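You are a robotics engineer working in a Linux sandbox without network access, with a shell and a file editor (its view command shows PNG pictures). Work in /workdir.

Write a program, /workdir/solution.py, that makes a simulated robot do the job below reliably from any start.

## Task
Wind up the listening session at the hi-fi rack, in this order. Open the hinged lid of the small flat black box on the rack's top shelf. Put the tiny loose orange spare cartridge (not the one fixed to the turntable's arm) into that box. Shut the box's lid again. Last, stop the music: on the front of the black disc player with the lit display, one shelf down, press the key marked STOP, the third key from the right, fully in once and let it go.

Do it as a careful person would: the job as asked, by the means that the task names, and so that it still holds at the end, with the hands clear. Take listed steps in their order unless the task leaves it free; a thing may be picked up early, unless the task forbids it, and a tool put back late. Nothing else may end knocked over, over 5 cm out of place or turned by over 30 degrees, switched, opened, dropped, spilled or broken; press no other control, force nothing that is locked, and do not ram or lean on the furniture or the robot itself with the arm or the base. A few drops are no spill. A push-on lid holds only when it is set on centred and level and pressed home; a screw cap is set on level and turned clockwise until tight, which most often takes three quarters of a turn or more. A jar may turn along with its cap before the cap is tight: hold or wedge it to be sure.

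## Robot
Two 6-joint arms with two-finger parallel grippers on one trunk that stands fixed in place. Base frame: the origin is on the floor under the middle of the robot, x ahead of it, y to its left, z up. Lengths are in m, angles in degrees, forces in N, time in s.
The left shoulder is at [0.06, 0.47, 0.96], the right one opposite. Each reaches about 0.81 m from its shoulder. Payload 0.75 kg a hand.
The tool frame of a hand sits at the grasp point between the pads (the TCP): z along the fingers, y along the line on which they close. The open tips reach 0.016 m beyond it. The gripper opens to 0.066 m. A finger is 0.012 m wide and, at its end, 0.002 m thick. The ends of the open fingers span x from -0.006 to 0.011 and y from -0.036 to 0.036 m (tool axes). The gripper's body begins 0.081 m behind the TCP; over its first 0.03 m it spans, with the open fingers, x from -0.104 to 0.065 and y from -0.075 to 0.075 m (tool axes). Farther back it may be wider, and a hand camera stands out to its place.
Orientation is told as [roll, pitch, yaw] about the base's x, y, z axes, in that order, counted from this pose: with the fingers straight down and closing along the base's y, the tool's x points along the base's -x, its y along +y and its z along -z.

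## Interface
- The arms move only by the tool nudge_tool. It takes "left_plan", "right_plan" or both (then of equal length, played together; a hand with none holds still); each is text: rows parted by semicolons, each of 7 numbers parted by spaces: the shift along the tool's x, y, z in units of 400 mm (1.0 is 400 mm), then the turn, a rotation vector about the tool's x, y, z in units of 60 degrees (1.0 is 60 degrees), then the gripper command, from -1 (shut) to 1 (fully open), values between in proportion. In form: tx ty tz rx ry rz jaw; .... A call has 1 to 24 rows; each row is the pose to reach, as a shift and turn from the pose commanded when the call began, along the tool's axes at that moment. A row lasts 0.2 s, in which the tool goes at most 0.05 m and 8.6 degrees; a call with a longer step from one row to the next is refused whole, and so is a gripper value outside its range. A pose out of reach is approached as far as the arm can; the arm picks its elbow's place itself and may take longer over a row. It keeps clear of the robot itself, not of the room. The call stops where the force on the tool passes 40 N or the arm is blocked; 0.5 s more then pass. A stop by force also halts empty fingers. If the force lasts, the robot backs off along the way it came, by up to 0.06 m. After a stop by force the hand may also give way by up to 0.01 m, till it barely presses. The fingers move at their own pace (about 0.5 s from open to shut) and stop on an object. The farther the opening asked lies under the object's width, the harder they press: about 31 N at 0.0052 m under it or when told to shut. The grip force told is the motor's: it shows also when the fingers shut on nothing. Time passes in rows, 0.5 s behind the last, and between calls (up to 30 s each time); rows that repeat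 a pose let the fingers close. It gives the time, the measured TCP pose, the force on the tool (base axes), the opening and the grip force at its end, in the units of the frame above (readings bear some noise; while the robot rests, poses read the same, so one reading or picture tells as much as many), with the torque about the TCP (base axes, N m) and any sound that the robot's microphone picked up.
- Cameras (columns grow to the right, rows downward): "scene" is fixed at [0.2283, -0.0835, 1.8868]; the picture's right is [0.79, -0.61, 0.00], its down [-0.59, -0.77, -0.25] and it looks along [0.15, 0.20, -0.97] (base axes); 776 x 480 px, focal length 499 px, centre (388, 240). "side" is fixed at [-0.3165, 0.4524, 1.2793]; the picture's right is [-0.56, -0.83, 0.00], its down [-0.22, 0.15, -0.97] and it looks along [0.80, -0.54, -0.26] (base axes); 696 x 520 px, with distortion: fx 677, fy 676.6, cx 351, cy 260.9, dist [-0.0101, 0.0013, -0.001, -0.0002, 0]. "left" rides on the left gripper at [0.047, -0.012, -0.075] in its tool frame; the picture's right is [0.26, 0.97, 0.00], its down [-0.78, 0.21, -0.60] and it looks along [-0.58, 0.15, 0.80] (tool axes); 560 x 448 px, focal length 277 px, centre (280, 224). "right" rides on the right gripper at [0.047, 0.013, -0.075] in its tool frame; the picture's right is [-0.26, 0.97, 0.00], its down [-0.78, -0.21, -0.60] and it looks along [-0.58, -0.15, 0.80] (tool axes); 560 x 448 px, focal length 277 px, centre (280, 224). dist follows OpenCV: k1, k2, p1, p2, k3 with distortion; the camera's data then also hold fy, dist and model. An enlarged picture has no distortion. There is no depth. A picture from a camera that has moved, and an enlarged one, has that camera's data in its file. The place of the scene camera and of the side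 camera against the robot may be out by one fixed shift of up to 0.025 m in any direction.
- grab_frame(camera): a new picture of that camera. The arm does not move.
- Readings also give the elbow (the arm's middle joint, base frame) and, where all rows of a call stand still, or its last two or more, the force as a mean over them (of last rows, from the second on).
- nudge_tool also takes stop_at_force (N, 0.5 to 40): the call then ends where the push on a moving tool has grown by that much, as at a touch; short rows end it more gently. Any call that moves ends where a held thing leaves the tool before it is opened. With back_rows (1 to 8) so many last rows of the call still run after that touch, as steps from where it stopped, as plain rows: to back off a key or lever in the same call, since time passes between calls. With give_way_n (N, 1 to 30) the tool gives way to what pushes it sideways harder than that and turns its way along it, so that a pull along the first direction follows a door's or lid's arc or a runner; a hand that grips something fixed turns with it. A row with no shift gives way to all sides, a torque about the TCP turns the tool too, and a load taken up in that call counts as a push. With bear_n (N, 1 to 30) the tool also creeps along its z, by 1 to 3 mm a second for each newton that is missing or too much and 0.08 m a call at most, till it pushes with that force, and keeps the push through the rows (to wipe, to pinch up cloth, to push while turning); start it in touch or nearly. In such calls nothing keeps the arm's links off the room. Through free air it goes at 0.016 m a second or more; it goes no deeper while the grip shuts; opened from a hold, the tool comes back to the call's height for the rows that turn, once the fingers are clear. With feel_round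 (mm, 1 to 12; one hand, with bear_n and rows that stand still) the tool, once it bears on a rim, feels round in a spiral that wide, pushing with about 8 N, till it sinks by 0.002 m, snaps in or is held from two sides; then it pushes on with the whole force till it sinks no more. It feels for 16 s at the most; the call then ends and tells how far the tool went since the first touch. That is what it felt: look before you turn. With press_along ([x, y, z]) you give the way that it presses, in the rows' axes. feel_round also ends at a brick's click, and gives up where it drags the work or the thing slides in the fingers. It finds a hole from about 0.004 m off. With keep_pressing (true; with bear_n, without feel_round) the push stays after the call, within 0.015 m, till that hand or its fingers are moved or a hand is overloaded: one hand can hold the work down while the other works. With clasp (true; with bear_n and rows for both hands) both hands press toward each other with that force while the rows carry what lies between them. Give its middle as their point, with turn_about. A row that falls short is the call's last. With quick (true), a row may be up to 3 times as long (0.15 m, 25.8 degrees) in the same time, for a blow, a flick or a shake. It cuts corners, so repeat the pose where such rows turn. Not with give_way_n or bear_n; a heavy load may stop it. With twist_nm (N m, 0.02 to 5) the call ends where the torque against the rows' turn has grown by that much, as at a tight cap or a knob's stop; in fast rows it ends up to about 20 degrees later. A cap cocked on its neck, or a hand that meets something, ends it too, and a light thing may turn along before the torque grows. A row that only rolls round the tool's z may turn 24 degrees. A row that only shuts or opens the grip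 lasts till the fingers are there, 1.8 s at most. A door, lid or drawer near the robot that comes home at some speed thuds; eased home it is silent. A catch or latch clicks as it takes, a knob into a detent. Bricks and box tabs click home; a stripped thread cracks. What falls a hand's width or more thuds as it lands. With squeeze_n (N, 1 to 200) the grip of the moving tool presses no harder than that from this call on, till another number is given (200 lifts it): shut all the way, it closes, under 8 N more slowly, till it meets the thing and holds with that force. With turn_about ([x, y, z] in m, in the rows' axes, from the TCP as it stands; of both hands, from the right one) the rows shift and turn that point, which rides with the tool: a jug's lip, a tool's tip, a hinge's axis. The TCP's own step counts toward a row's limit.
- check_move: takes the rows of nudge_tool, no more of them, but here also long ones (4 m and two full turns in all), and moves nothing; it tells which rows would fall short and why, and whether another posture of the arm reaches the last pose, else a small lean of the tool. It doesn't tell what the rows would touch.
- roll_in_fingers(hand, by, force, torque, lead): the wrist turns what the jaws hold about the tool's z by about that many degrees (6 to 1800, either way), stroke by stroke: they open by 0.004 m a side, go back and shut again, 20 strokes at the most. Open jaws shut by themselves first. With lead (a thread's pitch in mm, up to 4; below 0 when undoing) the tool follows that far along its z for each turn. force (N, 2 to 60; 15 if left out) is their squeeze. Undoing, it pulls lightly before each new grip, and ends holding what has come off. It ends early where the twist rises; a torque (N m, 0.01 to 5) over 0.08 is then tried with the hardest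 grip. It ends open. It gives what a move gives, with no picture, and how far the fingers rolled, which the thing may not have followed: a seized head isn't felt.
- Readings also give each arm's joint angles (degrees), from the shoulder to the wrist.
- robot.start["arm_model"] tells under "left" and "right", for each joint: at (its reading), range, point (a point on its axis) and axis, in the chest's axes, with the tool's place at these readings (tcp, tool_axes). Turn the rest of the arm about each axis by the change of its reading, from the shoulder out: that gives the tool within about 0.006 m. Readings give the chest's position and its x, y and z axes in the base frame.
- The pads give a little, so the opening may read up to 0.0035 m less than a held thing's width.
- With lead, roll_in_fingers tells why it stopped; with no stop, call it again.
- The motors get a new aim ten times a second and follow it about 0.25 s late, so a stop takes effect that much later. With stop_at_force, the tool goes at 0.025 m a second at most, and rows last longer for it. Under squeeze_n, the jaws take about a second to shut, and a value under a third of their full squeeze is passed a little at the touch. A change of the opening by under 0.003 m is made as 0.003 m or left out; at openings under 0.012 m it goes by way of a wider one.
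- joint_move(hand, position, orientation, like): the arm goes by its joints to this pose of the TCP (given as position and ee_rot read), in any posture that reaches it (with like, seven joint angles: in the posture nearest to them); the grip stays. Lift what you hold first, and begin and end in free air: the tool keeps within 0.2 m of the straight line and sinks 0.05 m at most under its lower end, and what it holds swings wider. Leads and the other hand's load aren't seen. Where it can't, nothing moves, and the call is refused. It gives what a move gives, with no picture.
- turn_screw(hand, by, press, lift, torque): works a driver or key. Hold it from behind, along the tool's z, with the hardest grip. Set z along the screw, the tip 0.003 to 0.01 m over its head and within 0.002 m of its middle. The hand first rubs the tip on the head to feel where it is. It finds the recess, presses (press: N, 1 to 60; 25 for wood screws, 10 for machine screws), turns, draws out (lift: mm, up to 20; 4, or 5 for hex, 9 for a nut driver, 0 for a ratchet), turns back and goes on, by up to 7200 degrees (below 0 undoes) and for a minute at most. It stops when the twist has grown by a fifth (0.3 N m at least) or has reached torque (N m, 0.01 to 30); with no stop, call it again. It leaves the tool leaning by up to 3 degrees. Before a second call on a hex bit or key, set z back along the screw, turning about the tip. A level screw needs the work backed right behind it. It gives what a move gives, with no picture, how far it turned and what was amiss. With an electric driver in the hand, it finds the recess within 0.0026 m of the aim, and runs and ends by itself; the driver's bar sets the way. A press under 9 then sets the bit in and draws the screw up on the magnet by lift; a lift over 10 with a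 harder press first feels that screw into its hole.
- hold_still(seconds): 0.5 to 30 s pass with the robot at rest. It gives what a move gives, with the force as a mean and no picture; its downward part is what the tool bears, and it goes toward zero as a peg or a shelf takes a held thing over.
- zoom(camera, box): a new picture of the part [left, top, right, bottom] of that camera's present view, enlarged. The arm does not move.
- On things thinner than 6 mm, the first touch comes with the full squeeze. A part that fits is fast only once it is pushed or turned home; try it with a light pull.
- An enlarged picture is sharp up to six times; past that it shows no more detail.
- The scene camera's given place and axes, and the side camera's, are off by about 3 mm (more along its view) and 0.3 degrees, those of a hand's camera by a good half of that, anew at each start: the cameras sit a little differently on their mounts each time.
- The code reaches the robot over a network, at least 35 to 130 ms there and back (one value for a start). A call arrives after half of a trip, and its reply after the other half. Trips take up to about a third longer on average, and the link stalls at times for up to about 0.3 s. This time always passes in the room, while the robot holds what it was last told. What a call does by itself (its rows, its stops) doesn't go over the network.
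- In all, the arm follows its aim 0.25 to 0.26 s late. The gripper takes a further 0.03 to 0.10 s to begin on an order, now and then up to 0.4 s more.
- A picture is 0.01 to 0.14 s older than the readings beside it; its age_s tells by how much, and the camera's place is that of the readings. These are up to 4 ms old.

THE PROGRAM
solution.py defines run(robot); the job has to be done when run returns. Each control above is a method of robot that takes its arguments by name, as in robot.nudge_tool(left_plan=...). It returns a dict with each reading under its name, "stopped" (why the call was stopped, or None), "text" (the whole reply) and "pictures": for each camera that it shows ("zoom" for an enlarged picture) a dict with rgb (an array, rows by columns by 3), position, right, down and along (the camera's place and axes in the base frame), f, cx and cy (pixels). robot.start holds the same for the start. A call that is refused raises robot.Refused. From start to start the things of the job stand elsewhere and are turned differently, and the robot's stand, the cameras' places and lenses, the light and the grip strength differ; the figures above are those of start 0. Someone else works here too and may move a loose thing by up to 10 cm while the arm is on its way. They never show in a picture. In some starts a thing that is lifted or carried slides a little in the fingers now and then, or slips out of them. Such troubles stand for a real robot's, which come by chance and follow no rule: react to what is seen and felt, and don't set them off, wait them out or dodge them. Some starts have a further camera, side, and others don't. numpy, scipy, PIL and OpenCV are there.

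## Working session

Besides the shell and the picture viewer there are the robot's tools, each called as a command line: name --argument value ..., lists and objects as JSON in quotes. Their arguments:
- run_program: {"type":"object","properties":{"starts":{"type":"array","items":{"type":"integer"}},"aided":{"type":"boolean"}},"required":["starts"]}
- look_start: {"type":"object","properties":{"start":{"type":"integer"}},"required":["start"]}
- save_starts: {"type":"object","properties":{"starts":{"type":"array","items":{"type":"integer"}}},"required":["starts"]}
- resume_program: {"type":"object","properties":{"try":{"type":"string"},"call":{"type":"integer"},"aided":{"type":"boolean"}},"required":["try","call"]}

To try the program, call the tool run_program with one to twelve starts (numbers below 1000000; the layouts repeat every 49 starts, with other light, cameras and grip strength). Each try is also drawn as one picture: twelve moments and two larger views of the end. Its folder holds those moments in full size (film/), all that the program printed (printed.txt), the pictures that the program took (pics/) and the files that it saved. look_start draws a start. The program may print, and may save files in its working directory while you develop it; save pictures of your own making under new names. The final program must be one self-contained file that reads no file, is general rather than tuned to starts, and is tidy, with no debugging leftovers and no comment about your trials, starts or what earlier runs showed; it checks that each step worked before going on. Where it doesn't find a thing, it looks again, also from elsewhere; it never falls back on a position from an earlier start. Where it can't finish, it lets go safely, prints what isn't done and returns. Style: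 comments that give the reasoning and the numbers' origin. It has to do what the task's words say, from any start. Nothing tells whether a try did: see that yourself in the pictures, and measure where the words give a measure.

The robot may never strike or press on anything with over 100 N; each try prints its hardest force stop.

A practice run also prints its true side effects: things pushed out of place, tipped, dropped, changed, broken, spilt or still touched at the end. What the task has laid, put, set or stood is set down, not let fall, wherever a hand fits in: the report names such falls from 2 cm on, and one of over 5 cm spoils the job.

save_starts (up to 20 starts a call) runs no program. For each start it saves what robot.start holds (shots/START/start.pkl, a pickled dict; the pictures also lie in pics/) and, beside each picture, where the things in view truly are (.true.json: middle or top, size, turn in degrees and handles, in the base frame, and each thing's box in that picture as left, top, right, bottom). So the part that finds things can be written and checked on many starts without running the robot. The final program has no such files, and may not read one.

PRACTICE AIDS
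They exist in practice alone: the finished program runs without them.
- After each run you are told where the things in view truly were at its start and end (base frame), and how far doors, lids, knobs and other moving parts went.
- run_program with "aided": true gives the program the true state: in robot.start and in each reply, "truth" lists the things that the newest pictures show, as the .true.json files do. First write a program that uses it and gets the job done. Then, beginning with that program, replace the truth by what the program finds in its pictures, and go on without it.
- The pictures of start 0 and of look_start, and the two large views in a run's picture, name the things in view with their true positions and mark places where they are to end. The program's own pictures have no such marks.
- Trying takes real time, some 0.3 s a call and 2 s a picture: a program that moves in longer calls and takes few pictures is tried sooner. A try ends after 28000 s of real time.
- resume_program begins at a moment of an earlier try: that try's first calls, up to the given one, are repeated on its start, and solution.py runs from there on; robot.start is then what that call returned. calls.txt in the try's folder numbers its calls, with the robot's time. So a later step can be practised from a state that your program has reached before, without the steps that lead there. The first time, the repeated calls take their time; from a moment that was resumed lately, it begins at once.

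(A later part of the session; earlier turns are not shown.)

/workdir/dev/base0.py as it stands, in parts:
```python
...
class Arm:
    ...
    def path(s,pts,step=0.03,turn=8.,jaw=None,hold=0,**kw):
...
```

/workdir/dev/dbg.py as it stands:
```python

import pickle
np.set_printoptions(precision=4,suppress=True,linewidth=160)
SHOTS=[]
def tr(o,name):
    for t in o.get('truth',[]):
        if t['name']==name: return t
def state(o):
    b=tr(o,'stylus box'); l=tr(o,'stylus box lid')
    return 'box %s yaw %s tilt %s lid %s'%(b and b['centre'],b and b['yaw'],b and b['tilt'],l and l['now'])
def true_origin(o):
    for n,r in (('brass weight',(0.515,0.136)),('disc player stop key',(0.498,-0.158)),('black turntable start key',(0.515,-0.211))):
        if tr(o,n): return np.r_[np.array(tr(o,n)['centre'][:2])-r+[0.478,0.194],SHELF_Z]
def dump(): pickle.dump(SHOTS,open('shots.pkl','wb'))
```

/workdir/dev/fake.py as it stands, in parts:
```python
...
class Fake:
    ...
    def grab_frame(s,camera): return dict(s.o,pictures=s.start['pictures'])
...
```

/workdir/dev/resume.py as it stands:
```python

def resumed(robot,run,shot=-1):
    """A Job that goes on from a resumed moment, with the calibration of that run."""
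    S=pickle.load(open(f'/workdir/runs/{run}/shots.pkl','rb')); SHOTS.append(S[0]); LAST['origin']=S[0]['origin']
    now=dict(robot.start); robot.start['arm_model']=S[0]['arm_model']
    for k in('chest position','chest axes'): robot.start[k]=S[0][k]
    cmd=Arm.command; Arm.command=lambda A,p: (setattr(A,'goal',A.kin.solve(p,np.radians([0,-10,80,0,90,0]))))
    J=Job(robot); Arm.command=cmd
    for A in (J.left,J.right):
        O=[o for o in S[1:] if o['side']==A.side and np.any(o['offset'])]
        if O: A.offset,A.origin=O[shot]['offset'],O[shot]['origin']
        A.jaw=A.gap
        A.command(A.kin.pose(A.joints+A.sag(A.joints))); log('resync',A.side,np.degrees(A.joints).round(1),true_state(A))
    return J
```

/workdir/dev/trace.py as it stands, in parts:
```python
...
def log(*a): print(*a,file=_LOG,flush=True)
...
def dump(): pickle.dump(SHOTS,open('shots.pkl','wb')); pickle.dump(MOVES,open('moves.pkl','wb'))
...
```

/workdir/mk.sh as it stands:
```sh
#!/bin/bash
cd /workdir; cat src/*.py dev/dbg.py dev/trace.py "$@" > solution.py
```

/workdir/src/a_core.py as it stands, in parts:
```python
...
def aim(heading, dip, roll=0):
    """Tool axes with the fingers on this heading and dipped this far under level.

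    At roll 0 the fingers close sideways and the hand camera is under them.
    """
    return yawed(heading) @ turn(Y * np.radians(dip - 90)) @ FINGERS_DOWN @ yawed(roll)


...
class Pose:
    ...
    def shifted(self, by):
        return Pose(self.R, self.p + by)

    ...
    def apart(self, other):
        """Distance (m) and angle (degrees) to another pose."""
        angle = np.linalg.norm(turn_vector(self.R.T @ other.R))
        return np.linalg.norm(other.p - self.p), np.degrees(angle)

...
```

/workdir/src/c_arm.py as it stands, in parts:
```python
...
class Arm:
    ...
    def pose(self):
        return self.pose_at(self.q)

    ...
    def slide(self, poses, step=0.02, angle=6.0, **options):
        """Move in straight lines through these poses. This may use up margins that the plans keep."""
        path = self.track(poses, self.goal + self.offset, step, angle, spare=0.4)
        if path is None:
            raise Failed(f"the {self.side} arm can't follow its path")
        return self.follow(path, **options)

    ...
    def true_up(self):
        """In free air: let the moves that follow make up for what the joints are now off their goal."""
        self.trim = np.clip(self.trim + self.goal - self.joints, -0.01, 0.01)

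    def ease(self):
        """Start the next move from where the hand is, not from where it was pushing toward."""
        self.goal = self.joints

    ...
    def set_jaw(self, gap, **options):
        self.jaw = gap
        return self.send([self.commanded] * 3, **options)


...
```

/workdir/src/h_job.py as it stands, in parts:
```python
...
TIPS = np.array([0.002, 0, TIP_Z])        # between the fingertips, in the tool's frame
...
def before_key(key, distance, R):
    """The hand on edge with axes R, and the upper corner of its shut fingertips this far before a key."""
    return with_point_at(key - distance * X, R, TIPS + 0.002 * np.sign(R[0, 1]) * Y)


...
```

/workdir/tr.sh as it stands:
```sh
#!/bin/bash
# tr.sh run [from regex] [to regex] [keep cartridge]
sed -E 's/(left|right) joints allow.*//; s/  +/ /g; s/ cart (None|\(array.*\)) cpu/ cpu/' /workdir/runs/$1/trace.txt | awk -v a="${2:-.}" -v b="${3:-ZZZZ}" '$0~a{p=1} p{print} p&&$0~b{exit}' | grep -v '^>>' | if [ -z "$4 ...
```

```bash
cd /workdir && ./sm.sh 038; ./tr.sh 038_start5 'press_stop|thread' | cut -c1-190 | tail -42
```

```text
== 038_start18 [-2.5  5.  -0.5] Done.
seek_box h(29,64,-1) h(-1,88,-21) h(47,83,-46) h(3,78,-85) h(53,62,-92) crack 117/-0.0 !get_unde get_under- get_under- h(59,60,-90) crack 117/3.2 get_under+ raise(64,67,90) pick+ carry lower(65,66,26) press(67,65,0) h(67,65,-89) h(-1,75,-49) h(44,72,-15) h(29,62,1) !thread(lean 18) press_key+
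== 038_start21 [ 0.5  0.5 -3. ] Done.
seek_box h(2,51,0) h(47,85,-18) h(4,86,-41) h(54,79,-70) h(58,61,-92) crack 121/2.9 get_under+ raise(59,67,90) pick+ carry lower(63,66,26) press(66,63,0) h(66,63,-89) h(3,77,-48) h(47,75,-14) h(6,53,-2) !thread(lean 10) press_key+
== 038_start5 [-3.  0. -5.] Done.
seek_box h(61,71,7) h(2,88,-20) h(50,81,-49) h(3,74,-93) h(57,62,-92) crack 118/4.6 get_under+ raise(60,67,90) pick+ carry lower(61,66,26) press(62,65,0) h(62,65,-89) h(4,72,-43) h(52,73,0) h(70,65,10) !thread(lean 5) !leave_ke !leave_ke !leave_ke !press_ke press_key+ !back_out
== 038_start7 [ 1.  0. -4.] Done.
seek_box h(33,65,-13) h(-2,87,-41) h(49,76,-79) h(52,62,-92) !crack_li crack 119/3.1 get_under+ raise(61,67,90) pick+ carry lower(61,67,26) press(63,64,0) h(63,64,-90) h(-2,76,-48) h(28,68,-21) !leave_ke !leave_ke !leave_ke !press_ke press_key+ !back_out
press_sto:1237 l n16 t291 tip -74 234 295 h-10 d81 g57 f 3 -1 -8 | box 70 65 13 y10 t0 lid -0.0 
press_sto:1239 r n29 t307 tip -84 -239 92 h0 d73 g0 f -3 -18 -3 | box 70 65 13 y10 t0 lid -0.0 
thread:1254 r n5 t308 tip -86 -240 75 h0 d72 g0 f 0 2 5 | box 70 65 13 y10 t0 lid -0.0 
thread:1254 r n6 t310 tip -86 -240 51 h0 d72 g0 f 1 2 5 | box 70 65 13 y10 t0 lid -0.0 
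thread:1254 r n6 t312 tip -86 -241 27 h0 d72 g0 f 0 1 6 | box 70 65 13 y10 t0 lid -0.0 
thread:1254 r n6 t314 tip -86 -241 3 h0 d72 g0 f 0 2 5 | box 70 65 13 y10 t0 lid -0.0 
thread:1254 r n5 t315 tip -87 -241 -22 h0 d72 g0 f 0 0 5 | box 70 65 13 y10 t0 lid -0.0 
thread:1254 r n5 t317 tip -87 -241 -45 h0 d73 g0 f 1 2 5 | box 70 65 13 y10 t0 lid -0.0 
thread:1254 r n6 t319 tip -87 -241 -69 h0 d73 g0 f 0 0 4 | box 70 65 13 y10 t0 lid -0.0 
thread:1254 r n6 t321 tip -88 -241 -92 h0 d73 g0 f 0 3 4 | box 70 65 13 y10 t0 lid -0.0 
thread:1254 r n6 t322 tip -103 -241 -114 h0 d81 g0 f -5 -14 3 | box 70 65 13 y10 t0 lid -0.0 
thread:1254 r n4 t324 tip -115 -241 -130 h10 d89 g0 f -5 -15 2 | box 70 65 13 y10 t0 lid -0.0 
thread:1254 r n4 t325 tip -130 -241 -139 h179 d79 g0 f -6 -15 3 | box 70 65 13 y10 t0 lid -0.0 
thread:1254 r n4 t327 tip -122 -241 -141 h179 d74 g0 f -7 -15 4 | box 70 65 13 y10 t0 lid -0.0 
thread:1254 r n6 t328 tip -94 -240 -147 h179 d81 g0 f 5 11 -3 | box 70 65 13 y10 t0 lid -0.0 
thread:1254 r n6 t330 tip -72 -241 -161 h157 d89 g0 f 1 2 4 | box 70 65 13 y10 t0 lid -0.0 the right wrist leant on something, up to 5 N
thread:1254 r n6 t332 tip -50 -242 -174 h0 d80 g0 f 0 0 5 | box 70 65 13 y10 t0 lid -0.0 
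thread:1254 r n5 t334 tip -27 -241 -182 h0 d70 g0 f 0 1 4 | box 70 65 13 y10 t0 lid -0.0 
thread:1254 r n5 t335 tip -7 -242 -188 h0 d59 g0 f 0 0 4 | box 70 65 13 y10 t0 lid -0.0 
thread:1254 r n2 t336 tip -4 -241 -186 h0 d57 g0 f 1 0 3 | box 70 65 13 y10 t0 lid -0.0 
thread:1263 r n16 t340 tip -5 -358 -191 h0 d58 g0 f 3 10 -10 | box 70 65 13 y10 t0 lid -0.0 
seek_key:1326 r n5 t342 tip -3 -334 -197 h0 d58 g0 f -3 -9 7 | box 70 65 13 y10 t0 lid -0.0 
<< seek_key [ 0.018 -0.3532 -0.1811] box [67. 68. 0.] 10 lid 0 cpu 0.1
press_key:1283 r n6 t344 tip -3 -357 -187 h0 d58 g0 f 4 11 -11 | box 70 65 13 y10 t0 lid -0.0 
press_key:1285 r n3 t345 tip 3 -355 -186 h0 d58 g0 f -3 -7 3 | box 70 65 13 y10 t0 lid -0.0 
press_key:1285 r n3 t346 tip 8 -352 -183 h0 d58 g0 f -4 -7 3 | box 70 65 13 y10 t0 lid -0.0 
press_key:1288 r n7 t348 tip 19 -353 -181 h0 d58 g0 f -18 -11 9 | box 70 65 13 y10 t0 lid -0.0 KEY 2.0 heard: click
leave_key:1300 r n4 t350 tip 18 -354 -182 h0 d58 g0 f 0 0 0 | box 70 65 13 y10 t0 lid -0.0 STOP stopped in row 4 (right hand): the force on the tool passed its limit stops so far: 1, the har
leave_key:1300 r n6 t352 tip 17 -354 -182 h0 d58 g0 f 0 -7 0 | box 70 65 13 y10 t0 lid -0.0 STOP stopped in row 4 (right hand): the force on the tool passed its limit stops so far: 2, the ha
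leave_key:1300 r n7 t354 tip 18 -354 -182 h0 d58 g0 f 0 1 0 | box 70 65 13 y10 t0 lid -0.0 STOP stopped in row 4 (right hand): the force on the tool passed its limit stops so far: 3, the har
press_key:1292 r n4 t356 tip 17 -354 -182 h1 d57 g0 f 0 -4 0 | box 70 65 13 y10 t0 lid -0.0 STOP stopped in row 4 (right hand): the force on the tool passed its limit stops so far: 4, the ha
<< press_key True box [67. 68. 0.] 10 lid 0 cpu 0.2
back_out:1276 r n24 t360 tip 19 -354 -181 h-7 d56 g0 f -1 0 0 | box 70 65 13 y10 t0 lid -0.0 KEY 1.5 STOP stopped in row 9 (right hand): the force on the tool passed its limit stops so far: 
<< press_stop box [67. 68. 0.] 10 lid 0 cpu 10.3
```

```bash
cd /workdir && ./tr.sh 038_start7 'press_stop|thread' | cut -c1-190 | tail -42;  ./tr.sh 038_start21 'press_stop|thread' | cut -c1-190 | tail -32
```

```text
press_sto:1237 l n17 t284 tip -125 384 297 h-2 d80 g57 f 2 -2 -8 | box 28 68 13 y-21 t0 lid -0.0 stops so far: 1, the hardest at 44 N
press_sto:1239 r n16 t293 tip -154 -302 85 h-179 d79 g0 f 0 -1 7 | box 28 68 13 y-21 t0 lid -0.0 stops so far: 1, the hardest at 44 N
thread:1254 r n5 t294 tip -155 -299 73 h179 d80 g0 f 0 0 7 | box 28 68 13 y-21 t0 lid -0.0 stops so far: 1, the hardest at 44 N
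thread:1254 r n6 t296 tip -155 -298 48 h-179 d79 g0 f 2 0 6 | box 28 68 13 y-21 t0 lid -0.0 stops so far: 1, the hardest at 44 N
thread:1254 r n6 t298 tip -156 -299 25 h-179 d79 g0 f 1 0 7 | box 28 68 13 y-21 t0 lid -0.0 stops so far: 1, the hardest at 44 N
thread:1254 r n6 t300 tip -156 -298 1 h-179 d79 g0 f 0 0 6 | box 28 68 13 y-21 t0 lid -0.0 stops so far: 1, the hardest at 44 N
thread:1254 r n5 t302 tip -156 -298 -23 h-179 d79 g0 f 1 1 6 | box 28 68 13 y-21 t0 lid -0.0 stops so far: 1, the hardest at 44 N
thread:1254 r n5 t303 tip -157 -297 -47 h179 d79 g0 f 0 0 7 | box 28 68 13 y-21 t0 lid -0.0 stops so far: 1, the hardest at 44 N
thread:1254 r n6 t305 tip -157 -298 -72 h179 d79 g0 f 1 0 7 | box 28 68 13 y-21 t0 lid -0.0 stops so far: 1, the hardest at 44 N
thread:1254 r n6 t307 tip -157 -297 -96 h179 d79 g0 f 0 1 6 | box 28 68 13 y-21 t0 lid -0.0 stops so far: 1, the hardest at 44 N
thread:1254 r n6 t308 tip -157 -298 -120 h179 d79 g0 f 1 2 7 | box 28 68 13 y-21 t0 lid -0.0 stops so far: 1, the hardest at 44 N
thread:1254 r n4 t310 tip -165 -296 -132 h179 d72 g0 f -7 -8 5 | box 28 68 13 y-21 t0 lid -0.0 stops so far: 1, the hardest at 44 N
thread:1254 r n4 t311 tip -162 -296 -137 h-179 d68 g0 f -7 -7 5 | box 28 68 13 y-21 t0 lid -0.0 stops so far: 1, the hardest at 44 N
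thread:1254 r n5 t313 tip -140 -298 -148 h179 d72 g0 f 6 5 -5 | box 28 68 13 y-21 t0 lid -0.0 stops so far: 1, the hardest at 44 N
thread:1254 r n7 t315 tip -116 -298 -162 h178 d81 g0 f 2 1 5 | box 28 68 13 y-21 t0 lid -0.0 stops so far: 1, the hardest at 44 N
thread:1254 r n5 t316 tip -96 -298 -178 h-170 d89 g0 f 2 1 6 | box 28 68 13 y-21 t0 lid -0.0 stops so far: 1, the hardest at 44 N
thread:1254 r n5 t318 tip -76 -297 -192 h0 d81 g0 f 2 1 6 | box 28 68 13 y-21 t0 lid -0.0 stops so far: 1, the hardest at 44 N
thread:1254 r n5 t319 tip -54 -297 -201 h0 d73 g0 f 1 2 4 | box 28 68 13 y-21 t0 lid -0.0 stops so far: 1, the hardest at 44 N
thread:1254 r n6 t321 tip -23 -297 -200 h0 d61 g0 f 2 1 4 | box 28 68 13 y-21 t0 lid -0.0 stops so far: 1, the hardest at 44 N
thread:1254 r n6 t323 tip -4 -296 -189 h0 d48 g0 f 1 0 6 | box 28 68 13 y-21 t0 lid -0.0 stops so far: 1, the hardest at 44 N
thread:1263 r n8 t325 tip -3 -352 -192 h0 d49 g0 f 4 6 -13 | box 28 68 13 y-21 t0 lid -0.0 stops so far: 1, the hardest at 44 N
seek_key:1326 r n5 t327 tip -1 -327 -198 h0 d48 g0 f -4 -6 8 | box 28 68 13 y-21 t0 lid -0.0 stops so far: 1, the hardest at 44 N
<< seek_key [ 0.018 -0.3585 -0.1803] box [28. 71. 0.] -21 lid 0 cpu 0.1
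press_key:1283 r n7 t329 tip -1 -357 -186 h0 d49 g0 f 4 3 -13 | box 28 68 13 y-21 t0 lid -0.0 stops so far: 1, the hardest at 44 N
press_key:1285 r n3 t330 tip 6 -354 -185 h0 d49 g0 f -5 -5 5 | box 28 68 13 y-21 t0 lid -0.0 stops so far: 1, the hardest at 44 N
press_key:1285 r n3 t331 tip 8 -358 -185 h0 d49 g0 f -1 0 0 | box 28 68 13 y-21 t0 lid -0.0 stops so far: 1, the hardest at 44 N
press_key:1288 r n7 t333 tip 20 -363 -185 h0 d50 g0 f -13 -1 -3 | box 28 68 13 y-21 t0 lid -0.0 KEY 2.0 heard: click stops so far: 1, the hardest at 44 N
leave_key:1300 r n4 t335 tip 18 -365 -184 h0 d49 g0 f 0 -4 0 | box 28 68 13 y-21 t0 lid -0.0 STOP stopped in row 4 (right hand): the force on the tool passed its limit stops so far: 2, the h
leave_key:1300 r n6 t337 tip 18 -365 -183 h0 d49 g0 f 2 0 0 | box 28 68 13 y-21 t0 lid -0.0 STOP stopped in row 3 (right hand): the force on the tool passed its limit stops so far: 3, the ha
leave_key:1300 r n7 t339 tip 18 -366 -183 h0 d49 g0 f 0 0 0 | box 28 68 13 y-21 t0 lid -0.0 STOP stopped in row 3 (right hand): the force on the tool passed its limit stops so far: 4, the ha
press_key:1292 r n4 t341 tip 19 -366 -182 h-1 d47 g0 f 0 1 1 | box 28 68 13 y-21 t0 lid -0.0 STOP stopped in row 4 (right hand): the force on the tool passed its limit stops so far: 5, the h
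<< press_key True box [28. 71. 0.] -21 lid 0 cpu 0.2
back_out:1277 r n97 t343 tip 18 -366 -182 h-1 d47 g0 f 0 1 1 | box 28 68 13 y-21 t0 lid -0.0 STOP stopped in row 4 (right hand): the force on the tool passed its limit stops so far: 6, the h
<< press_stop box [28. 71. 0.] -21 lid 0 cpu 6.2
press_sto:1239 r n25 t337 tip -85 -241 89 h0 d73 g0 f 0 -1 2 | box 6 53 13 y-2 t0 lid -0.0 
thread:1254 r n5 t338 tip -88 -239 76 h0 d72 g0 f 0 1 6 | box 6 53 13 y-2 t0 lid -0.0 
thread:1254 r n6 t340 tip -88 -239 54 h0 d72 g0 f 1 1 5 | box 6 53 13 y-2 t0 lid -0.0 
thread:1254 r n6 t342 tip -88 -238 30 h0 d72 g0 f 0 1 7 | box 6 53 13 y-2 t0 lid -0.0 
thread:1254 r n6 t344 tip -88 -239 5 h0 d72 g0 f 0 0 6 | box 6 53 13 y-2 t0 lid -0.0 
thread:1254 r n5 t346 tip -89 -239 -19 h0 d72 g0 f 1 3 6 | box 6 53 13 y-2 t0 lid -0.0 
thread:1254 r n5 t347 tip -88 -238 -43 h0 d72 g0 f 0 2 7 | box 6 53 13 y-2 t0 lid -0.0 
thread:1254 r n6 t349 tip -89 -238 -68 h1 d72 g0 f 0 3 5 | box 6 53 13 y-2 t0 lid -0.0 
thread:1254 r n6 t351 tip -89 -238 -92 h1 d72 g0 f 0 0 5 | box 6 53 13 y-2 t0 lid -0.0 
thread:1254 r n7 t353 tip -100 -237 -114 h2 d79 g0 f -5 -11 5 | box 6 53 13 y-2 t0 lid -0.0 
thread:1254 r n4 t354 tip -115 -238 -130 h8 d88 g0 f -5 -10 4 | box 6 53 13 y-2 t0 lid -0.0 
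thread:1254 r n6 t356 tip -131 -237 -139 h-179 d80 g0 f -6 -12 4 | box 6 53 13 y-2 t0 lid -0.0 
thread:1254 r n4 t357 tip -125 -238 -140 h-179 d74 g0 f -7 -12 4 | box 6 53 13 y-2 t0 lid -0.0 
thread:1254 r n6 t359 tip -94 -237 -144 h176 d81 g0 f 2 5 -2 | box 6 53 13 y-2 t0 lid -0.0 
thread:1254 r n7 t361 tip -86 -237 -147 h175 d84 g0 f 0 0 0 | box 6 53 13 y-2 t0 lid -0.0 STOP out of reach 
thread:1254 r n6 t363 tip -78 -238 -152 h178 d87 g0 f -2 -3 8 | box 6 53 13 y-2 t0 lid -0.0 
thread:1254 r n5 t365 tip -54 -238 -167 h2 d82 g0 f 1 2 5 | box 6 53 13 y-2 t0 lid -0.0 the right wrist leant on something, up to 10 N
thread:1254 r n4 t366 tip -33 -239 -179 h0 d74 g0 f 1 1 5 | box 6 53 13 y-2 t0 lid -0.0 
thread:1254 r n4 t367 tip -15 -239 -189 h0 d64 g0 f 1 0 4 | box 6 53 13 y-2 t0 lid -0.0 
thread:1254 r n5 t369 tip -2 -238 -185 h0 d54 g0 f 2 2 4 | box 6 53 13 y-2 t0 lid -0.0 
thread:1263 r n16 t373 tip -2 -352 -189 h0 d55 g0 f 2 9 -12 | box 6 53 13 y-2 t0 lid -0.0 
seek_key:1326 r n5 t374 tip -1 -330 -196 h0 d54 g0 f -2 -8 8 | box 6 53 13 y-2 t0 lid -0.0 
<< seek_key [ 0.018 -0.3488 -0.1851] box [ 2. 53. 0.] -2 lid 0 cpu 0.1
press_key:1283 r n5 t376 tip -2 -346 -189 h0 d55 g0 f 2 8 -12 | box 6 53 13 y-2 t0 lid -0.0 
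press_key:1285 r n3 t377 tip 3 -345 -188 h0 d54 g0 f -5 -5 5 | box 6 53 13 y-2 t0 lid -0.0 
press_key:1285 r n3 t379 tip 10 -351 -188 h0 d55 g0 f -4 -6 2 | box 6 53 13 y-2 t0 lid -0.0 
press_key:1288 r n7 t381 tip 17 -349 -189 h0 d56 g0 f -21 -8 4 | box 6 53 13 y-2 t0 lid -0.0 KEY 2.0 heard: click
leave_key:1300 r n4 t382 tip 8 -350 -181 h-1 d56 g0 f 5 6 -12 | box 6 53 13 y-2 t0 lid -0.0 
press_key:1292 r n3 t383 tip -1 -353 -184 h0 d54 g0 f 3 3 4 | box 6 53 13 y-2 t0 lid -0.0 
<< press_key True box [ 2. 53. 0.] -2 lid 0 cpu 0.1
back_out:1276 r n23 t388 tip -28 -240 -183 h0 d71 g0 f 0 -2 -10 | box 6 53 13 y-2 t0 lid -0.0 
<< press_stop box [ 2. 53. 0.] -2 lid 0 cpu 13.2
```

```bash
cd /workdir && ls runs/038_start7 runs/038_start7/film | head -40; tail -14 runs/038_start7/calls.txt | cut -c1-220; grep -n 'leave_key' runs/038_start7/trace.txt | cut -c1-420; python3 - <<'E'
import pickle,numpy as np
import sys; sys.path.insert(0,'/workdir')
S=pickle.load(open('/workdir/runs/038_start7/shots.pkl','rb'))
for t in S[-1]['truth']:
    print({k:v for k,v in t.items() if k not in('box',)})
M=pickle.load(open('/workdir/runs/038_start7/moves.pkl','rb'))
for m in M[-9:]: print(m[1],np.degrees(m[2]).round(1),np.degrees(m[3][-1]).round(1),np.degrees(m[4]).round(1))
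E
```

```text
runs/038_start7:
calls.txt
film
film.png
moves.pkl
pics
printed.txt
shots.pkl
solution.py
trace.txt

runs/038_start7/film:
00_0s.png
01_12s.png
02_40s.png
03_65s.png
04_82s.png
05_104s.png
06_135s.png
07_161s.png
08_198s.png
09_245s.png
10_308s.png
11_343s.png
157 328.9 s nudge_tool
158 330.0 s nudge_tool
159 331.2 s nudge_tool
160 333.2 s nudge_tool
161 334.4 s nudge_tool
162 335.2 s joint_move
163 336.3 s nudge_tool
164 337.1 s joint_move
165 338.2 s nudge_tool
166 339.0 s joint_move
167 340.2 s nudge_tool
168 341.0 s joint_move
169 342.5 s nudge_tool
170 343.3 s joint_move
170:leave_key:1300   r n4  t335 tip 18 -365 -184 h0 d49 g0 f 0 -4 0 | box 28 68 13 y-21 t0 lid -0.0 | c 25 82 13 y-53 t0 STOP stopped in row 4 (right hand): the force on the tool passed its limit  stops so far: 2, the hardest at 44 N
171:leave_key:1300   r n6  t337 tip 18 -365 -183 h0 d49 g0 f 2 0 0 | box 28 68 13 y-21 t0 lid -0.0 | c 25 82 13 y-53 t0 STOP stopped in row 3 (right hand): the force on the tool passed its limit  stops so far: 3, the hardest at 44 N
172:leave_key:1300   r n7  t339 tip 18 -366 -183 h0 d49 g0 f 0 0 0 | box 28 68 13 y-21 t0 lid -0.0 | c 25 82 13 y-53 t0 STOP stopped in row 3 (right hand): the force on the tool passed its limit  stops so far: 4, the hardest at 44 N
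{'name': 'stylus box lid', 'centre': [0.405, 0.163, 0.916], 'handles': [[0.348, 0.185, 0.916]], 'moves': 'turns', 'axis': [0.36, 0.93, 0.0], 'pivot': [0.462, 0.141, 0.912], 'now': -0.0, 'shut_open': [0.0, 105.0]}
{'name': 'spare cartridge', 'centre': [0.403, 0.176, 0.899], 'size': [0.016, 0.028, 0.015], 'yaw': -53.0, 'tilt': 0, 'foot_top_z': [0.892, 0.907]}
{'name': 'stylus box', 'centre': [0.406, 0.162, 0.899], 'size': [0.074, 0.12, 0.026], 'yaw': -111.0, 'tilt': 0, 'foot_top_z': [0.886, 0.912]}
{'name': 'disc player stop key', 'centre': [0.398, -0.258, 0.701], 'handles': [[0.396, -0.258, 0.701]], 'moves': 'slides', 'axis': [1.0, 0.0, 0.0], 'now': -0.0, 'shut_open': [0.0, 0.002]}
{'name': 'disc player pause key', 'centre': [0.398, -0.22, 0.701], 'handles': [[0.396, -0.22, 0.701]], 'moves': 'slides', 'axis': [1.0, 0.0, 0.0], 'now': -0.0, 'shut_open': [0.0, 0.002]}
{'name': 'disc player play key', 'centre': [0.398, -0.18, 0.701], 'handles': [[0.396, -0.18, 0.701]], 'moves': 'slides', 'axis': [1.0, 0.0, 0.0], 'now': -0.0, 'shut_open': [0.0, 0.002]}
{'name': 'disc player back key', 'centre': [0.398, -0.298, 0.701], 'handles': [[0.396, -0.298, 0.701]], 'moves': 'slides', 'axis': [1.0, 0.0, 0.0], 'now': -0.0, 'shut_open': [0.0, 0.002]}
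{'name': 'disc player open key', 'centre': [0.398, -0.13, 0.701], 'handles': [[0.396, -0.13, 0.701]], 'moves': 'slides', 'axis': [1.0, 0.0, 0.0], 'now': -0.0, 'shut_open': [0.0, 0.002]}
{'name': 'disc player next key', 'centre': [0.398, -0.334, 0.701], 'handles': [[0.396, -0.334, 0.701]], 'moves': 'slides', 'axis': [1.0, 0.0, 0.0], 'now': -0.0, 'shut_open': [0.0, 0.002]}
{'name': 'fir cone', 'centre': [0.45, -0.24, 0.789], 'size': [0.095, 0.042, 0.042], 'yaw': -88.0, 'tilt': 0, 'foot_top_z': [0.768, 0.81]}
{'name': 'red ornament', 'centre': [0.4, -0.399, 0.649], 'size': [0.04, 0.04, 0.043], 'yaw': -90.0, 'tilt': 0, 'foot_top_z': [0.628, 0.671]}
{'name': 'fir cone', 'centre': [0.44, -0.065, 0.791], 'size': [0.098, 0.047, 0.047], 'yaw': -86.0, 'tilt': 0, 'foot_top_z': [0.768, 0.815]}
{'name': 'disc player', 'centre': [0.575, -0.15, 0.698], 'size': [0.452, 0.35, 0.14], 'yaw': -90.0, 'tilt': 0, 'foot_top_z': [0.628, 0.768]}
{'name': 'disc tray', 'centre': [0.491, -0.025, 0.726], 'moves': 'slides', 'axis': [-1.0, 0.0, 0.0], 'now': 0.0, 'shut_open': [0.0, 0.15]}
{'name': 'disc player power key', 'centre': [0.398, 0.035, 0.675], 'handles': [[0.396, 0.035, 0.675]], 'moves': 'slides', 'axis': [1.0, 0.0, 0.0], 'now': -0.0, 'shut_open': [0.0, 0.002]}
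{'name': 'black turntable speed key', 'centre': [0.415, -0.271, 0.98], 'handles': [[0.415, -0.271, 0.982]], 'moves': 'slides', 'axis': [0.0, 0.0, -1.0], 'now': -0.0, 'shut_open': [0.0, 0.002]}
press_key:1283 [  55.    41.7  129.5 -115.    33.9   79.2] [  51.2   35.8  135.3 -120.5   34.6   81.6] [  51.3   38.1  135.2 -121.1   34.1   82. ]
press_key:1285 [  51.3   38.1  135.2 -121.1   34.1   82. ] [  50.2   37.5  133.7 -120.8   33.6   80.5] [  50.4   38.1  134.  -121.    33.5   80.7]
press_key:1285 [  50.4   38.1  134.  -121.    33.5   80.7] [  49.4   37.   133.9 -120.5   33.4   79.7] [  49.8   38.1  134.  -121.1   33.5   80.5]
press_key:1288 [  49.8   38.1  134.  -121.1   33.5   80.5] [  46.1   35.1  131.6 -120.3   31.4   75.6] [  47.    37.7  132.8 -121.2   31.2   76.9]
leave_key:1300 [  47.    37.7  132.8 -121.2   31.2   76.9] [  48.2   34.   135.2 -118.9   31.9   76.1] [  47.1   37.6  133.5 -121.8   31.8   76.9]
leave_key:1300 [  47.1   37.6  133.5 -121.8   31.8   76.9] [  49.    32.8  136.7 -118.4   32.4   75.6] [  47.    37.5  133.6 -122.    31.8   76.7]
leave_key:1300 [  47.    37.5  133.6 -122.    31.8   76.7] [  49.6   31.5  137.6 -117.6   32.3   74.7] [  47.    37.4  133.8 -122.2   32.    76.4]
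press_key:1292 [  47.    37.4  133.8 -122.2   32.    76.4] [  51.9   37.9  135.3 -118.8   34.7   81.1] [  48.1   38.2  133.7 -121.3   34.5   79. ]
back_out:1277 [  48.1   38.2  133.7 -121.3   34.5   79. ] [ 53.9  -5.7 108.8   9.   78.5 -36.6] [  48.3   38.4  133.7 -121.1   34.9   80.3]
```

View /workdir/runs/038_start7/film.png

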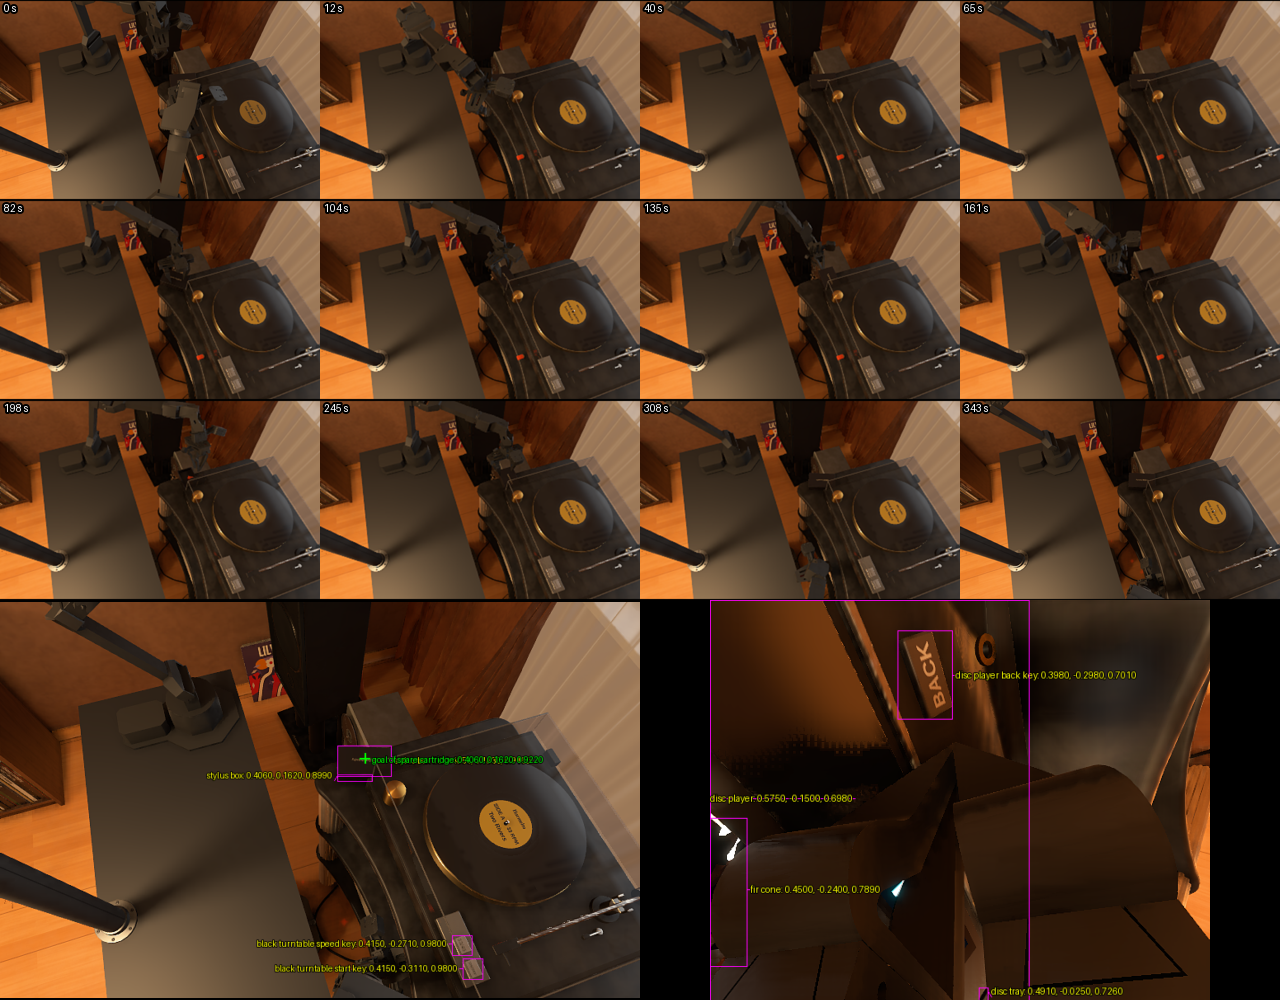

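```bash
cd /workdir && cat > dev/p8.py <<'E'

def run(robot):
    try:
        J=resumed(robot,'038_start7'); A=J.right; A.jaw=0; R=A.pose.R; R=aim(0,round(np.degrees(np.arcsin(-R[2,2]))),90*np.sign(R[2,1])*np.sign(aim(0,45,90)[2,1]))
        key=np.array([0.018,-0.3585,-0.1803]); log(A.pose.apart(before_key(key,0.017,R)))
        for depth in (0.003,0.005,0.007,0.009,0.011,0.013):
            A.trim=np.zeros(6)
            A.slide([before_key(key,0.017,R)],step=0.006)
            for d in (0.011,0.007):
                A.slide([before_key(key,d,R)],step=0.004); A.true_up()
            log('depth',depth)
            A.slide([before_key(key+0.25*depth*Z,-depth,R)],step=0.004); log('  tip',(A.pose@TIPS*1000).round(1),tr(A.reply,'disc player stop key'))
            if A.slide([before_key(key,0.007,R)],step=0.004): break
    finally: dump()
E
./mk.sh dev/resume.py dev/p8.py
```

```text
(no output)
```

resume_program --try "038_start7" --call 157 --aided true

```text
start 7: the program ran to its end; ended at 371 s after 32 calls; force stops 1, the hardest at 44 N; side effects: none; picture: runs/039_start7/film.png
truly, at the start (base frame, m): stylus box lid middle [0.41, 0.159, 0.916], turned to -0.0 degrees (shut 0.0, open 105.0); spare cartridge middle [0.357, -0.18, 0.893], turned -90.0 degrees; stylus box middle [0.411, 0.159, 0.899], turned -103.0 degrees; disc player stop key middle [0.398, -0.258, 0.701], slid to -0.0 (shut 0.0, open 0.002); brass weight middle [0.415, 0.036, 0.986], turned -90.0 degrees; black turntable speed key middle [0.415, -0.271, 0.98], slid to -0.0 (shut 0.0, open 0.002); black turntable start key middle [0.415, -0.311, 0.98], slid to -0.0 (shut 0.0, open 0.002); turntable lid middle [0.571, -0.146, 1.028], turned to -0.0 degrees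 (shut 0.0, open 75.0); record middle [0.59, -0.096, 0.995], turned -90.0 degrees; black turntable platter middle [0.59, -0.096, 0.981], turned to -0.0 degrees (shut 0.0, open 360.0); black turntable middle [0.577, -0.146, 0.952], turned -90.0 degrees; fir cone middle [0.44, -0.065, 0.791], turned -86.0 degrees; fir cone middle [0.45, -0.24, 0.789], turned -88.0 degrees; black turntable cue lever middle [0.632, -0.326, 0.985], turned to -0.0 degrees (shut 0.0, open 50.0)
truly, at the end (base frame, m): stylus box lid middle [0.405, 0.163, 0.916], turned to -0.0 degrees (shut 0.0, open 105.0); spare cartridge middle [0.403, 0.176, 0.899], turned -53.0 degrees; stylus box middle [0.406, 0.162, 0.899], turned -111.0 degrees; disc player stop key middle [0.398, -0.258, 0.701], slid to -0.0 (shut 0.0, open 0.002); disc player back key middle [0.398, -0.298, 0.701], slid to -0.0 (shut 0.0, open 0.002); disc player pause key middle [0.398, -0.22, 0.701], slid to -0.0 (shut 0.0, open 0.002); disc player next key middle [0.398, -0.334, 0.701], slid to -0.0 (shut 0.0, open 0.002); disc player play key middle [0.398, -0.18, 0.701], slid to -0.0 (shut 0.0, open 0.002); fir cone middle [0.45, -0.24, 0.789], turned -88.0 degrees; disc player open key middle [0.398, -0.13, 0.701], slid to -0.0 (shut 0.0, open 0.002); red ornament middle [0.4, -0.399, 0.649], turned -90.0 degrees; fir cone middle [0.44, -0.065, 0.791], turned -86.0 degrees; disc player middle [0.575, -0.15, 0.698], turned -90.0 degrees; disc tray middle [0.491, -0.025, 0.726], slid to 0.0 (shut 0.0, open 0.15); black turntable speed key middle [0.415, -0.271, 0.98], slid to -0.0 (shut 0.0, open 0.002); black turntable start key middle [0.415, -0.311, 0.98], slid to -0.0 (shut 0.0, open 0.002)
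truly, parts that move: stylus box lid turns from 0 (shut) to 105 (open) degrees: -0 at the start, -0 to 90.1 on the way, -0 at the end; disc player stop key slides from 0 (shut) to 2 (open) mm: -0 at the start, -0 to 2 on the way, -0 at the end; black turntable speed key slides from 0 (shut) to 2 (open) mm: -0 at the start, -0 to -0 on the way, -0 at the end; black turntable start key slides from 0 (shut) to 2 (open) mm: -0 at the start, -0 to -0 on the way, -0 at the end; turntable lid turns from 0 (shut) to 75 (open) degrees: -0 at the start, -0 to -0 on the way, -0 at the end; black turntable platter turns from 0 (shut) to 360 (open) degrees: -0 at the start, -0 to -0 on the way, 0 at the end; black turntable cue lever turns from 0 (shut) to 50 (open) degrees: -0 at the start, -0 to -0 on the way, -0 at the end; disc tray slides from 0 (shut) to 150 (open) mm: 0 at the start, 0 to 0 on the way, 0 at the end
```

```bash
cd /workdir && sed -E 's/box [-0-9 ]*y-?[0-9]+ t0 lid -?0.0//; s/\| c [-0-9 ]*y-?[0-9]+ t0//; s/stops so far.*//; s/\{.*now/now/; s/ +/ /g' runs/039_start7/trace.txt | cut -c1-120
```

```text
resync left [ -3.2 -31. 90.8 0.4 110.2 -2.6] 
resync right [ 51.3 38.2 135.2 -121.6 34.3 82.7] 
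(np.float64(0.004694685955951697), np.float64(0.565398232379626))
run:1541 r n2 t331 tip -3 -362 -186 h0 d49 g0 f 1 2 -13 | 
run:1543 r n3 t333 tip 4 -357 -184 h0 d49 g0 f -5 -5 6 | 
run:1543 r n3 t334 tip 7 -361 -185 h0 d49 g0 f -4 -3 0 | 
depth 0.003
run:1545 r n4 t335 tip 18 -361 -183 h0 d49 g0 f -5 -2 0 | KEY 0.4 
 tip [ 17.9 -360.5 -183.3] now': 0.0004, 'shut_open': [0.0, 0.002]}
run:1546 r n4 t337 tip 9 -362 -184 h-1 d49 g0 f 6 5 -12 | 
run:1541 r n3 t338 tip -3 -360 -185 h0 d49 g0 f 6 5 -12 | 
run:1543 r n3 t339 tip 5 -358 -184 h0 d49 g0 f -4 -5 4 | 
run:1543 r n3 t340 tip 7 -361 -184 h0 d49 g0 f -5 -2 0 | 
depth 0.005
run:1545 r n5 t342 tip 19 -359 -183 h0 d49 g0 f -7 -4 1 | KEY 1.4 heard: click 
 tip [ 19.1 -359.3 -182.6] now': 0.0014, 'shut_open': [0.0, 0.002]}
run:1546 r n5 t343 tip 10 -360 -183 h0 d49 g0 f 5 3 -4 | 
run:1541 r n3 t344 tip -1 -360 -184 h0 d48 g0 f 4 5 -13 | 
run:1543 r n3 t346 tip 5 -357 -184 h0 d49 g0 f -5 -4 6 | 
run:1543 r n3 t347 tip 8 -360 -184 h0 d49 g0 f -5 -4 3 | 
depth 0.007
run:1545 r n5 t348 tip 20 -359 -182 h0 d49 g0 f -6 -2 0 | KEY 2.0 heard: click 
 tip [ 19.8 -358.9 -182.3] now': 0.002, 'shut_open': [0.0, 0.002]}
run:1546 r n5 t350 tip 8 -361 -183 h0 d49 g0 f 4 4 -4 | 
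run:1541 r n3 t351 tip -2 -359 -185 h0 d49 g0 f 6 5 -13 | 
run:1543 r n3 t352 tip 5 -357 -184 h0 d49 g0 f -5 -5 5 | 
run:1543 r n3 t353 tip 8 -360 -183 h0 d49 g0 f -4 -4 5 | 
depth 0.009
run:1545 r n6 t355 tip 20 -359 -183 h0 d49 g0 f -10 -3 -1 | KEY 2.0 heard: click 
 tip [ 19.9 -359.3 -182.7] now': 0.002, 'shut_open': [0.0, 0.002]}
run:1546 r n6 t357 tip 9 -362 -183 h0 d49 g0 f 3 2 -4 | 
run:1541 r n3 t358 tip -3 -361 -184 h0 d49 g0 f 4 5 -13 | 
run:1543 r n3 t359 tip 4 -360 -184 h0 d49 g0 f -6 -3 4 | 
run:1543 r n3 t360 tip 9 -358 -182 h0 d49 g0 f -4 -4 3 | 
depth 0.011
run:1545 r n6 t362 tip 20 -358 -182 h0 d49 g0 f -16 -4 0 | KEY 2.0 heard: click 
 tip [ 20.1 -358.1 -182. ] now': 0.002, 'shut_open': [0.0, 0.002]}
run:1546 r n6 t364 tip 9 -360 -183 h0 d49 g0 f 4 2 -1 | 
run:1541 r n3 t365 tip -2 -359 -183 h0 d48 g0 f 6 5 -11 | 
run:1543 r n3 t366 tip 5 -358 -183 h0 d49 g0 f -5 -5 5 | 
run:1543 r n3 t367 tip 9 -359 -182 h0 d49 g0 f -5 -5 6 | 
depth 0.013
run:1545 r n7 t369 tip 20 -358 -183 h0 d50 g0 f -20 -4 0 | KEY 2.0 heard: click 
 tip [ 20. -358.2 -182.6] now': 0.002, 'shut_open': [0.0, 0.002]}
run:1546 r n7 t371 tip 9 -362 -182 h0 d48 g0 f 4 3 3 | 
```

```bash
cd /workdir && cat > dev/p8.py <<'E'

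def run(robot):
    try:
        J=resumed(robot,'038_start7'); A=J.right; A.jaw=0; R=A.pose.R; R=aim(0,round(np.degrees(np.arcsin(-R[2,2]))),90*np.sign(R[2,1])*np.sign(aim(0,45,90)[2,1]))
        key0=np.array([0.018,-0.3585,-0.1803])
        for dy,dz,how in ((0,0,1),(-4,0,0),(-4,-2,0),(-4,-2,1),(0,3,0),(0,3,1),(-7,0,0),(-7,0,1),(0,-4,1)):
            A.trim=np.zeros(6); key=key0+np.array([0,dy,dz])*1e-3; depth=0.013
            A.slide([before_key(key,0.017,R)],step=0.006)
            for d in (0.011,0.007):
                A.slide([before_key(key,d,R)],step=0.004); A.true_up()
            log('try',dy,dz,how)
            A.slide([before_key(key+0.25*depth*Z,-depth,R)],step=0.004)
            if how: A.ease(); r=A.slide([A.pose.shifted(-0.008 * A.pose.R[:, 2] - 0.004 * X)], step=0.004)
            else: r=A.slide([before_key(key,0.007,R)],step=0.004)
            if r: robot.grab_frame(camera='right'); break
    finally: dump()
E
./mk.sh dev/resume.py dev/p8.py
cat > tl.sh <<'E'
#!/bin/bash
sed -E 's/box [-0-9 ]*y-?[0-9]+ t0 lid -?0.0//; s/\| c [-0-9 ]*y-?[0-9]+ t0//; s/stops so far.*//; s/\{.*now/now/; s/ +/ /g' /workdir/runs/$1/trace.txt | cut -c1-120
E
chmod +x tl.sh
```

```text
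(no output)
```

resume_program --try "038_start7" --call 157 --aided true

```text
start 7: the program ran to its end; ended at 391 s after 47 calls; force stops 4, the hardest at 52 N; side effects: cone was pushed out of place; cone was pushed out of place; cone was pushed out of place; cd player stop is still touched; picture: runs/040_start7/film.png
truly, at the start (base frame, m): stylus box lid middle [0.41, 0.159, 0.916], turned to -0.0 degrees (shut 0.0, open 105.0); spare cartridge middle [0.357, -0.18, 0.893], turned -90.0 degrees; stylus box middle [0.411, 0.159, 0.899], turned -103.0 degrees; disc player stop key middle [0.398, -0.258, 0.701], slid to -0.0 (shut 0.0, open 0.002); brass weight middle [0.415, 0.036, 0.986], turned -90.0 degrees; black turntable speed key middle [0.415, -0.271, 0.98], slid to -0.0 (shut 0.0, open 0.002); black turntable start key middle [0.415, -0.311, 0.98], slid to -0.0 (shut 0.0, open 0.002); turntable lid middle [0.571, -0.146, 1.028], turned to -0.0 degrees (shut 0.0, open 75.0); record middle [0.59, -0.096, 0.995], turned -90.0 degrees; black turntable platter middle [0.59, -0.096, 0.981], turned to -0.0 degrees (shut 0.0, open 360.0); black turntable middle [0.577, -0.146, 0.952], turned -90.0 degrees; fir cone middle [0.44, -0.065, 0.791], turned -86.0 degrees; fir cone middle [0.45, -0.24, 0.789], turned -88.0 degrees; black turntable cue lever middle [0.632, -0.326, 0.985], turned to -0.0 degrees (shut 0.0, open 50.0)
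truly, at the end (base frame, m): stylus box lid middle [0.405, 0.163, 0.916], turned to -0.0 degrees (shut 0.0, open 105.0); stylus box middle [0.406, 0.162, 0.899], turned -111.0 degrees; disc player back key middle [0.398, -0.298, 0.701], slid to -0.0 (shut 0.0, open 0.002); disc player pause key middle [0.398, -0.22, 0.701], slid to -0.0 (shut 0.0, open 0.002); disc player play key middle [0.398, -0.18, 0.701], slid to -0.0 (shut 0.0, open 0.002); fir cone middle [0.431, -0.241, 0.789], turned -87.0 degrees; disc player open key middle [0.398, -0.13, 0.701], slid to -0.0 (shut 0.0, open 0.002); disc player middle [0.575, -0.15, 0.698], turned -90.0 degrees; fir cone middle [0.455, -0.066, 0.796], turned -88.0 degrees; disc tray middle [0.491, -0.025, 0.726], slid to 0.0 (shut 0.0, open 0.15); black turntable speed key middle [0.415, -0.271, 0.98], slid to -0.0 (shut 0.0, open 0.002); black turntable start key middle [0.415, -0.311, 0.98], slid to -0.0 (shut 0.0, open 0.002); disc player power key middle [0.398, 0.035, 0.675], slid to -0.0 (shut 0.0, open 0.002); black turntable middle [0.577, -0.146, 0.952], turned -90.0 degrees; audio converter middle [0.525, -0.152, 0.439], turned -90.0 degrees; black turntable cue lever middle [0.632, -0.326, 0.985], turned to -0.0 degrees (shut 0.0, open 50.0)
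truly, parts that move: stylus box lid turns from 0 (shut) to 105 (open) degrees: -0 at the start, -0 to -0 on the way, -0 at the end; disc player stop key slides from 0 (shut) to 2 (open) mm: -0 at the start, -0 to 2 on the way, -0 at the end; black turntable speed key slides from 0 (shut) to 2 (open) mm: -0 at the start, -0 to -0 on the way, -0 at the end; black turntable start key slides from 0 (shut) to 2 (open) mm: -0 at the start, -0 to -0 on the way, -0 at the end; turntable lid turns from 0 (shut) to 75 (open) degrees: -0 at the start, -0 to -0 on the way, -0 at the end; black turntable platter turns from 0 (shut) to 360 (open) degrees: -0 at the start, -0 to -0 on the way, -0 at the end; black turntable cue lever turns from 0 (shut) to 50 (open) degrees: -0 at the start, -0 to -0 on the way, -0 at the end; disc player pause key slides from 0 (shut) to 2 (open) mm: -0 at the start, -0 to -0 on the way, -0 at the end
```

```bash
cd /workdir && ./tl.sh 040_start7 | grep -A2 '^try'
```

```text
try 0 0 1
run:1545 r n7 t336 tip 20 -359 -183 h0 d50 g0 f -19 -3 1 | KEY 2.0 heard: click 
run:1546 r n4 t337 tip 11 -361 -177 h0 d50 g0 f 4 4 -13 | 
--
try -4 0 0
run:1545 r n7 t343 tip 20 -362 -182 h0 d49 g0 f -22 -7 2 | KEY 2.0 heard: click 
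run:1547 r n7 t345 tip 10 -363 -181 h0 d48 g0 f 4 2 4 | 
--
try -4 -2 0
run:1545 r n7 t350 tip 20 -363 -185 h0 d49 g0 f -16 -4 0 | KEY 2.0 heard: click 
run:1547 r n7 t352 tip 9 -366 -183 h0 d48 g0 f 4 2 2 | 
--
try -4 -2 1
run:1545 r n7 t358 tip 20 -363 -185 h0 d50 g0 f -18 -4 0 | KEY 2.0 heard: click 
run:1546 r n4 t359 tip 10 -366 -182 h-1 d50 g0 f 5 4 -13 | 
--
try 0 3 0
run:1545 r n7 t365 tip 20 -358 -179 h0 d49 g0 f -18 -3 0 | KEY 2.0 heard: click 
run:1547 r n7 t367 tip 9 -360 -178 h0 d48 g0 f 4 3 4 | 
--
try 0 3 1
run:1545 r n7 t372 tip 20 -357 -179 h0 d49 g0 f -19 -4 0 | KEY 2.0 heard: click 
run:1546 r n4 t374 tip 9 -359 -174 h-1 d49 g0 f 6 5 -14 | 
--
try -7 0 0
run:1545 r n7 t379 tip 20 -366 -183 h0 d50 g0 f -17 -4 0 | KEY 2.0 heard: click 
run:1547 r n7 t381 tip 18 -366 -182 h0 d48 g0 f 30 9 -9 | 
--
try -7 0 1
run:1545 r n5 t389 tip 21 -367 -182 h0 d50 g0 f -21 -5 5 | KEY 2.0 heard: click 
run:1546 r n4 t391 tip 18 -367 -182 h0 d50 g0 f 0 0 0 | STOP stopped in row 4 (right hand): the force on the tool passed
```

```bash
cd /workdir && cat > dev/p8.py <<'E'

def run(robot):
    try:
        J=resumed(robot,'038_start7'); A=J.right; A.jaw=0; R=A.pose.R; R=aim(0,round(np.degrees(np.arcsin(-R[2,2]))),90*np.sign(R[2,1])*np.sign(aim(0,45,90)[2,1]))
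        key0=np.array([0.018,-0.3585,-0.1803]); up=np.sign(R[0,1])*R[:,1]
        for dy,dz,gap,depth in ((-7,0,.014,.013),(-9,0,.014,.013),(-11,0,.014,.013),(-7,0,0,.007),(-9,0,0,.007),(-7,0,0,.013),(-9,0,0,.013)):
            A.trim=np.zeros(6); key=key0+np.array([0,dy,dz])*1e-3-up*gap/2
            A.slide([before_key(key,0.017,R)],step=0.006,jaw=gap)
            for d in (0.011,0.007):
                A.slide([before_key(key,d,R)],step=0.004); A.true_up()
            log('try',dy,dz,gap,depth)
            A.slide([before_key(key+0.25*depth*Z,-depth,R)],step=0.004)
            r=A.slide([before_key(key,0.005,R)],step=0.004)
            if (A.pose@TIPS+up*gap/2)[0]>0.016:
                log('stuck'); robot.grab_frame(camera='right'); A.ease(); A.slide([A.pose]); A.set_jaw(gap+0.006);  r=A.slide([before_key(key,0.007,R)],step=0.004)
                if (A.pose@TIPS+up*gap/2)[0]>0.016: log('still stuck'); break
    finally: dump()
E
./mk.sh dev/resume.py dev/p8.py
```

```text
(no output)
```

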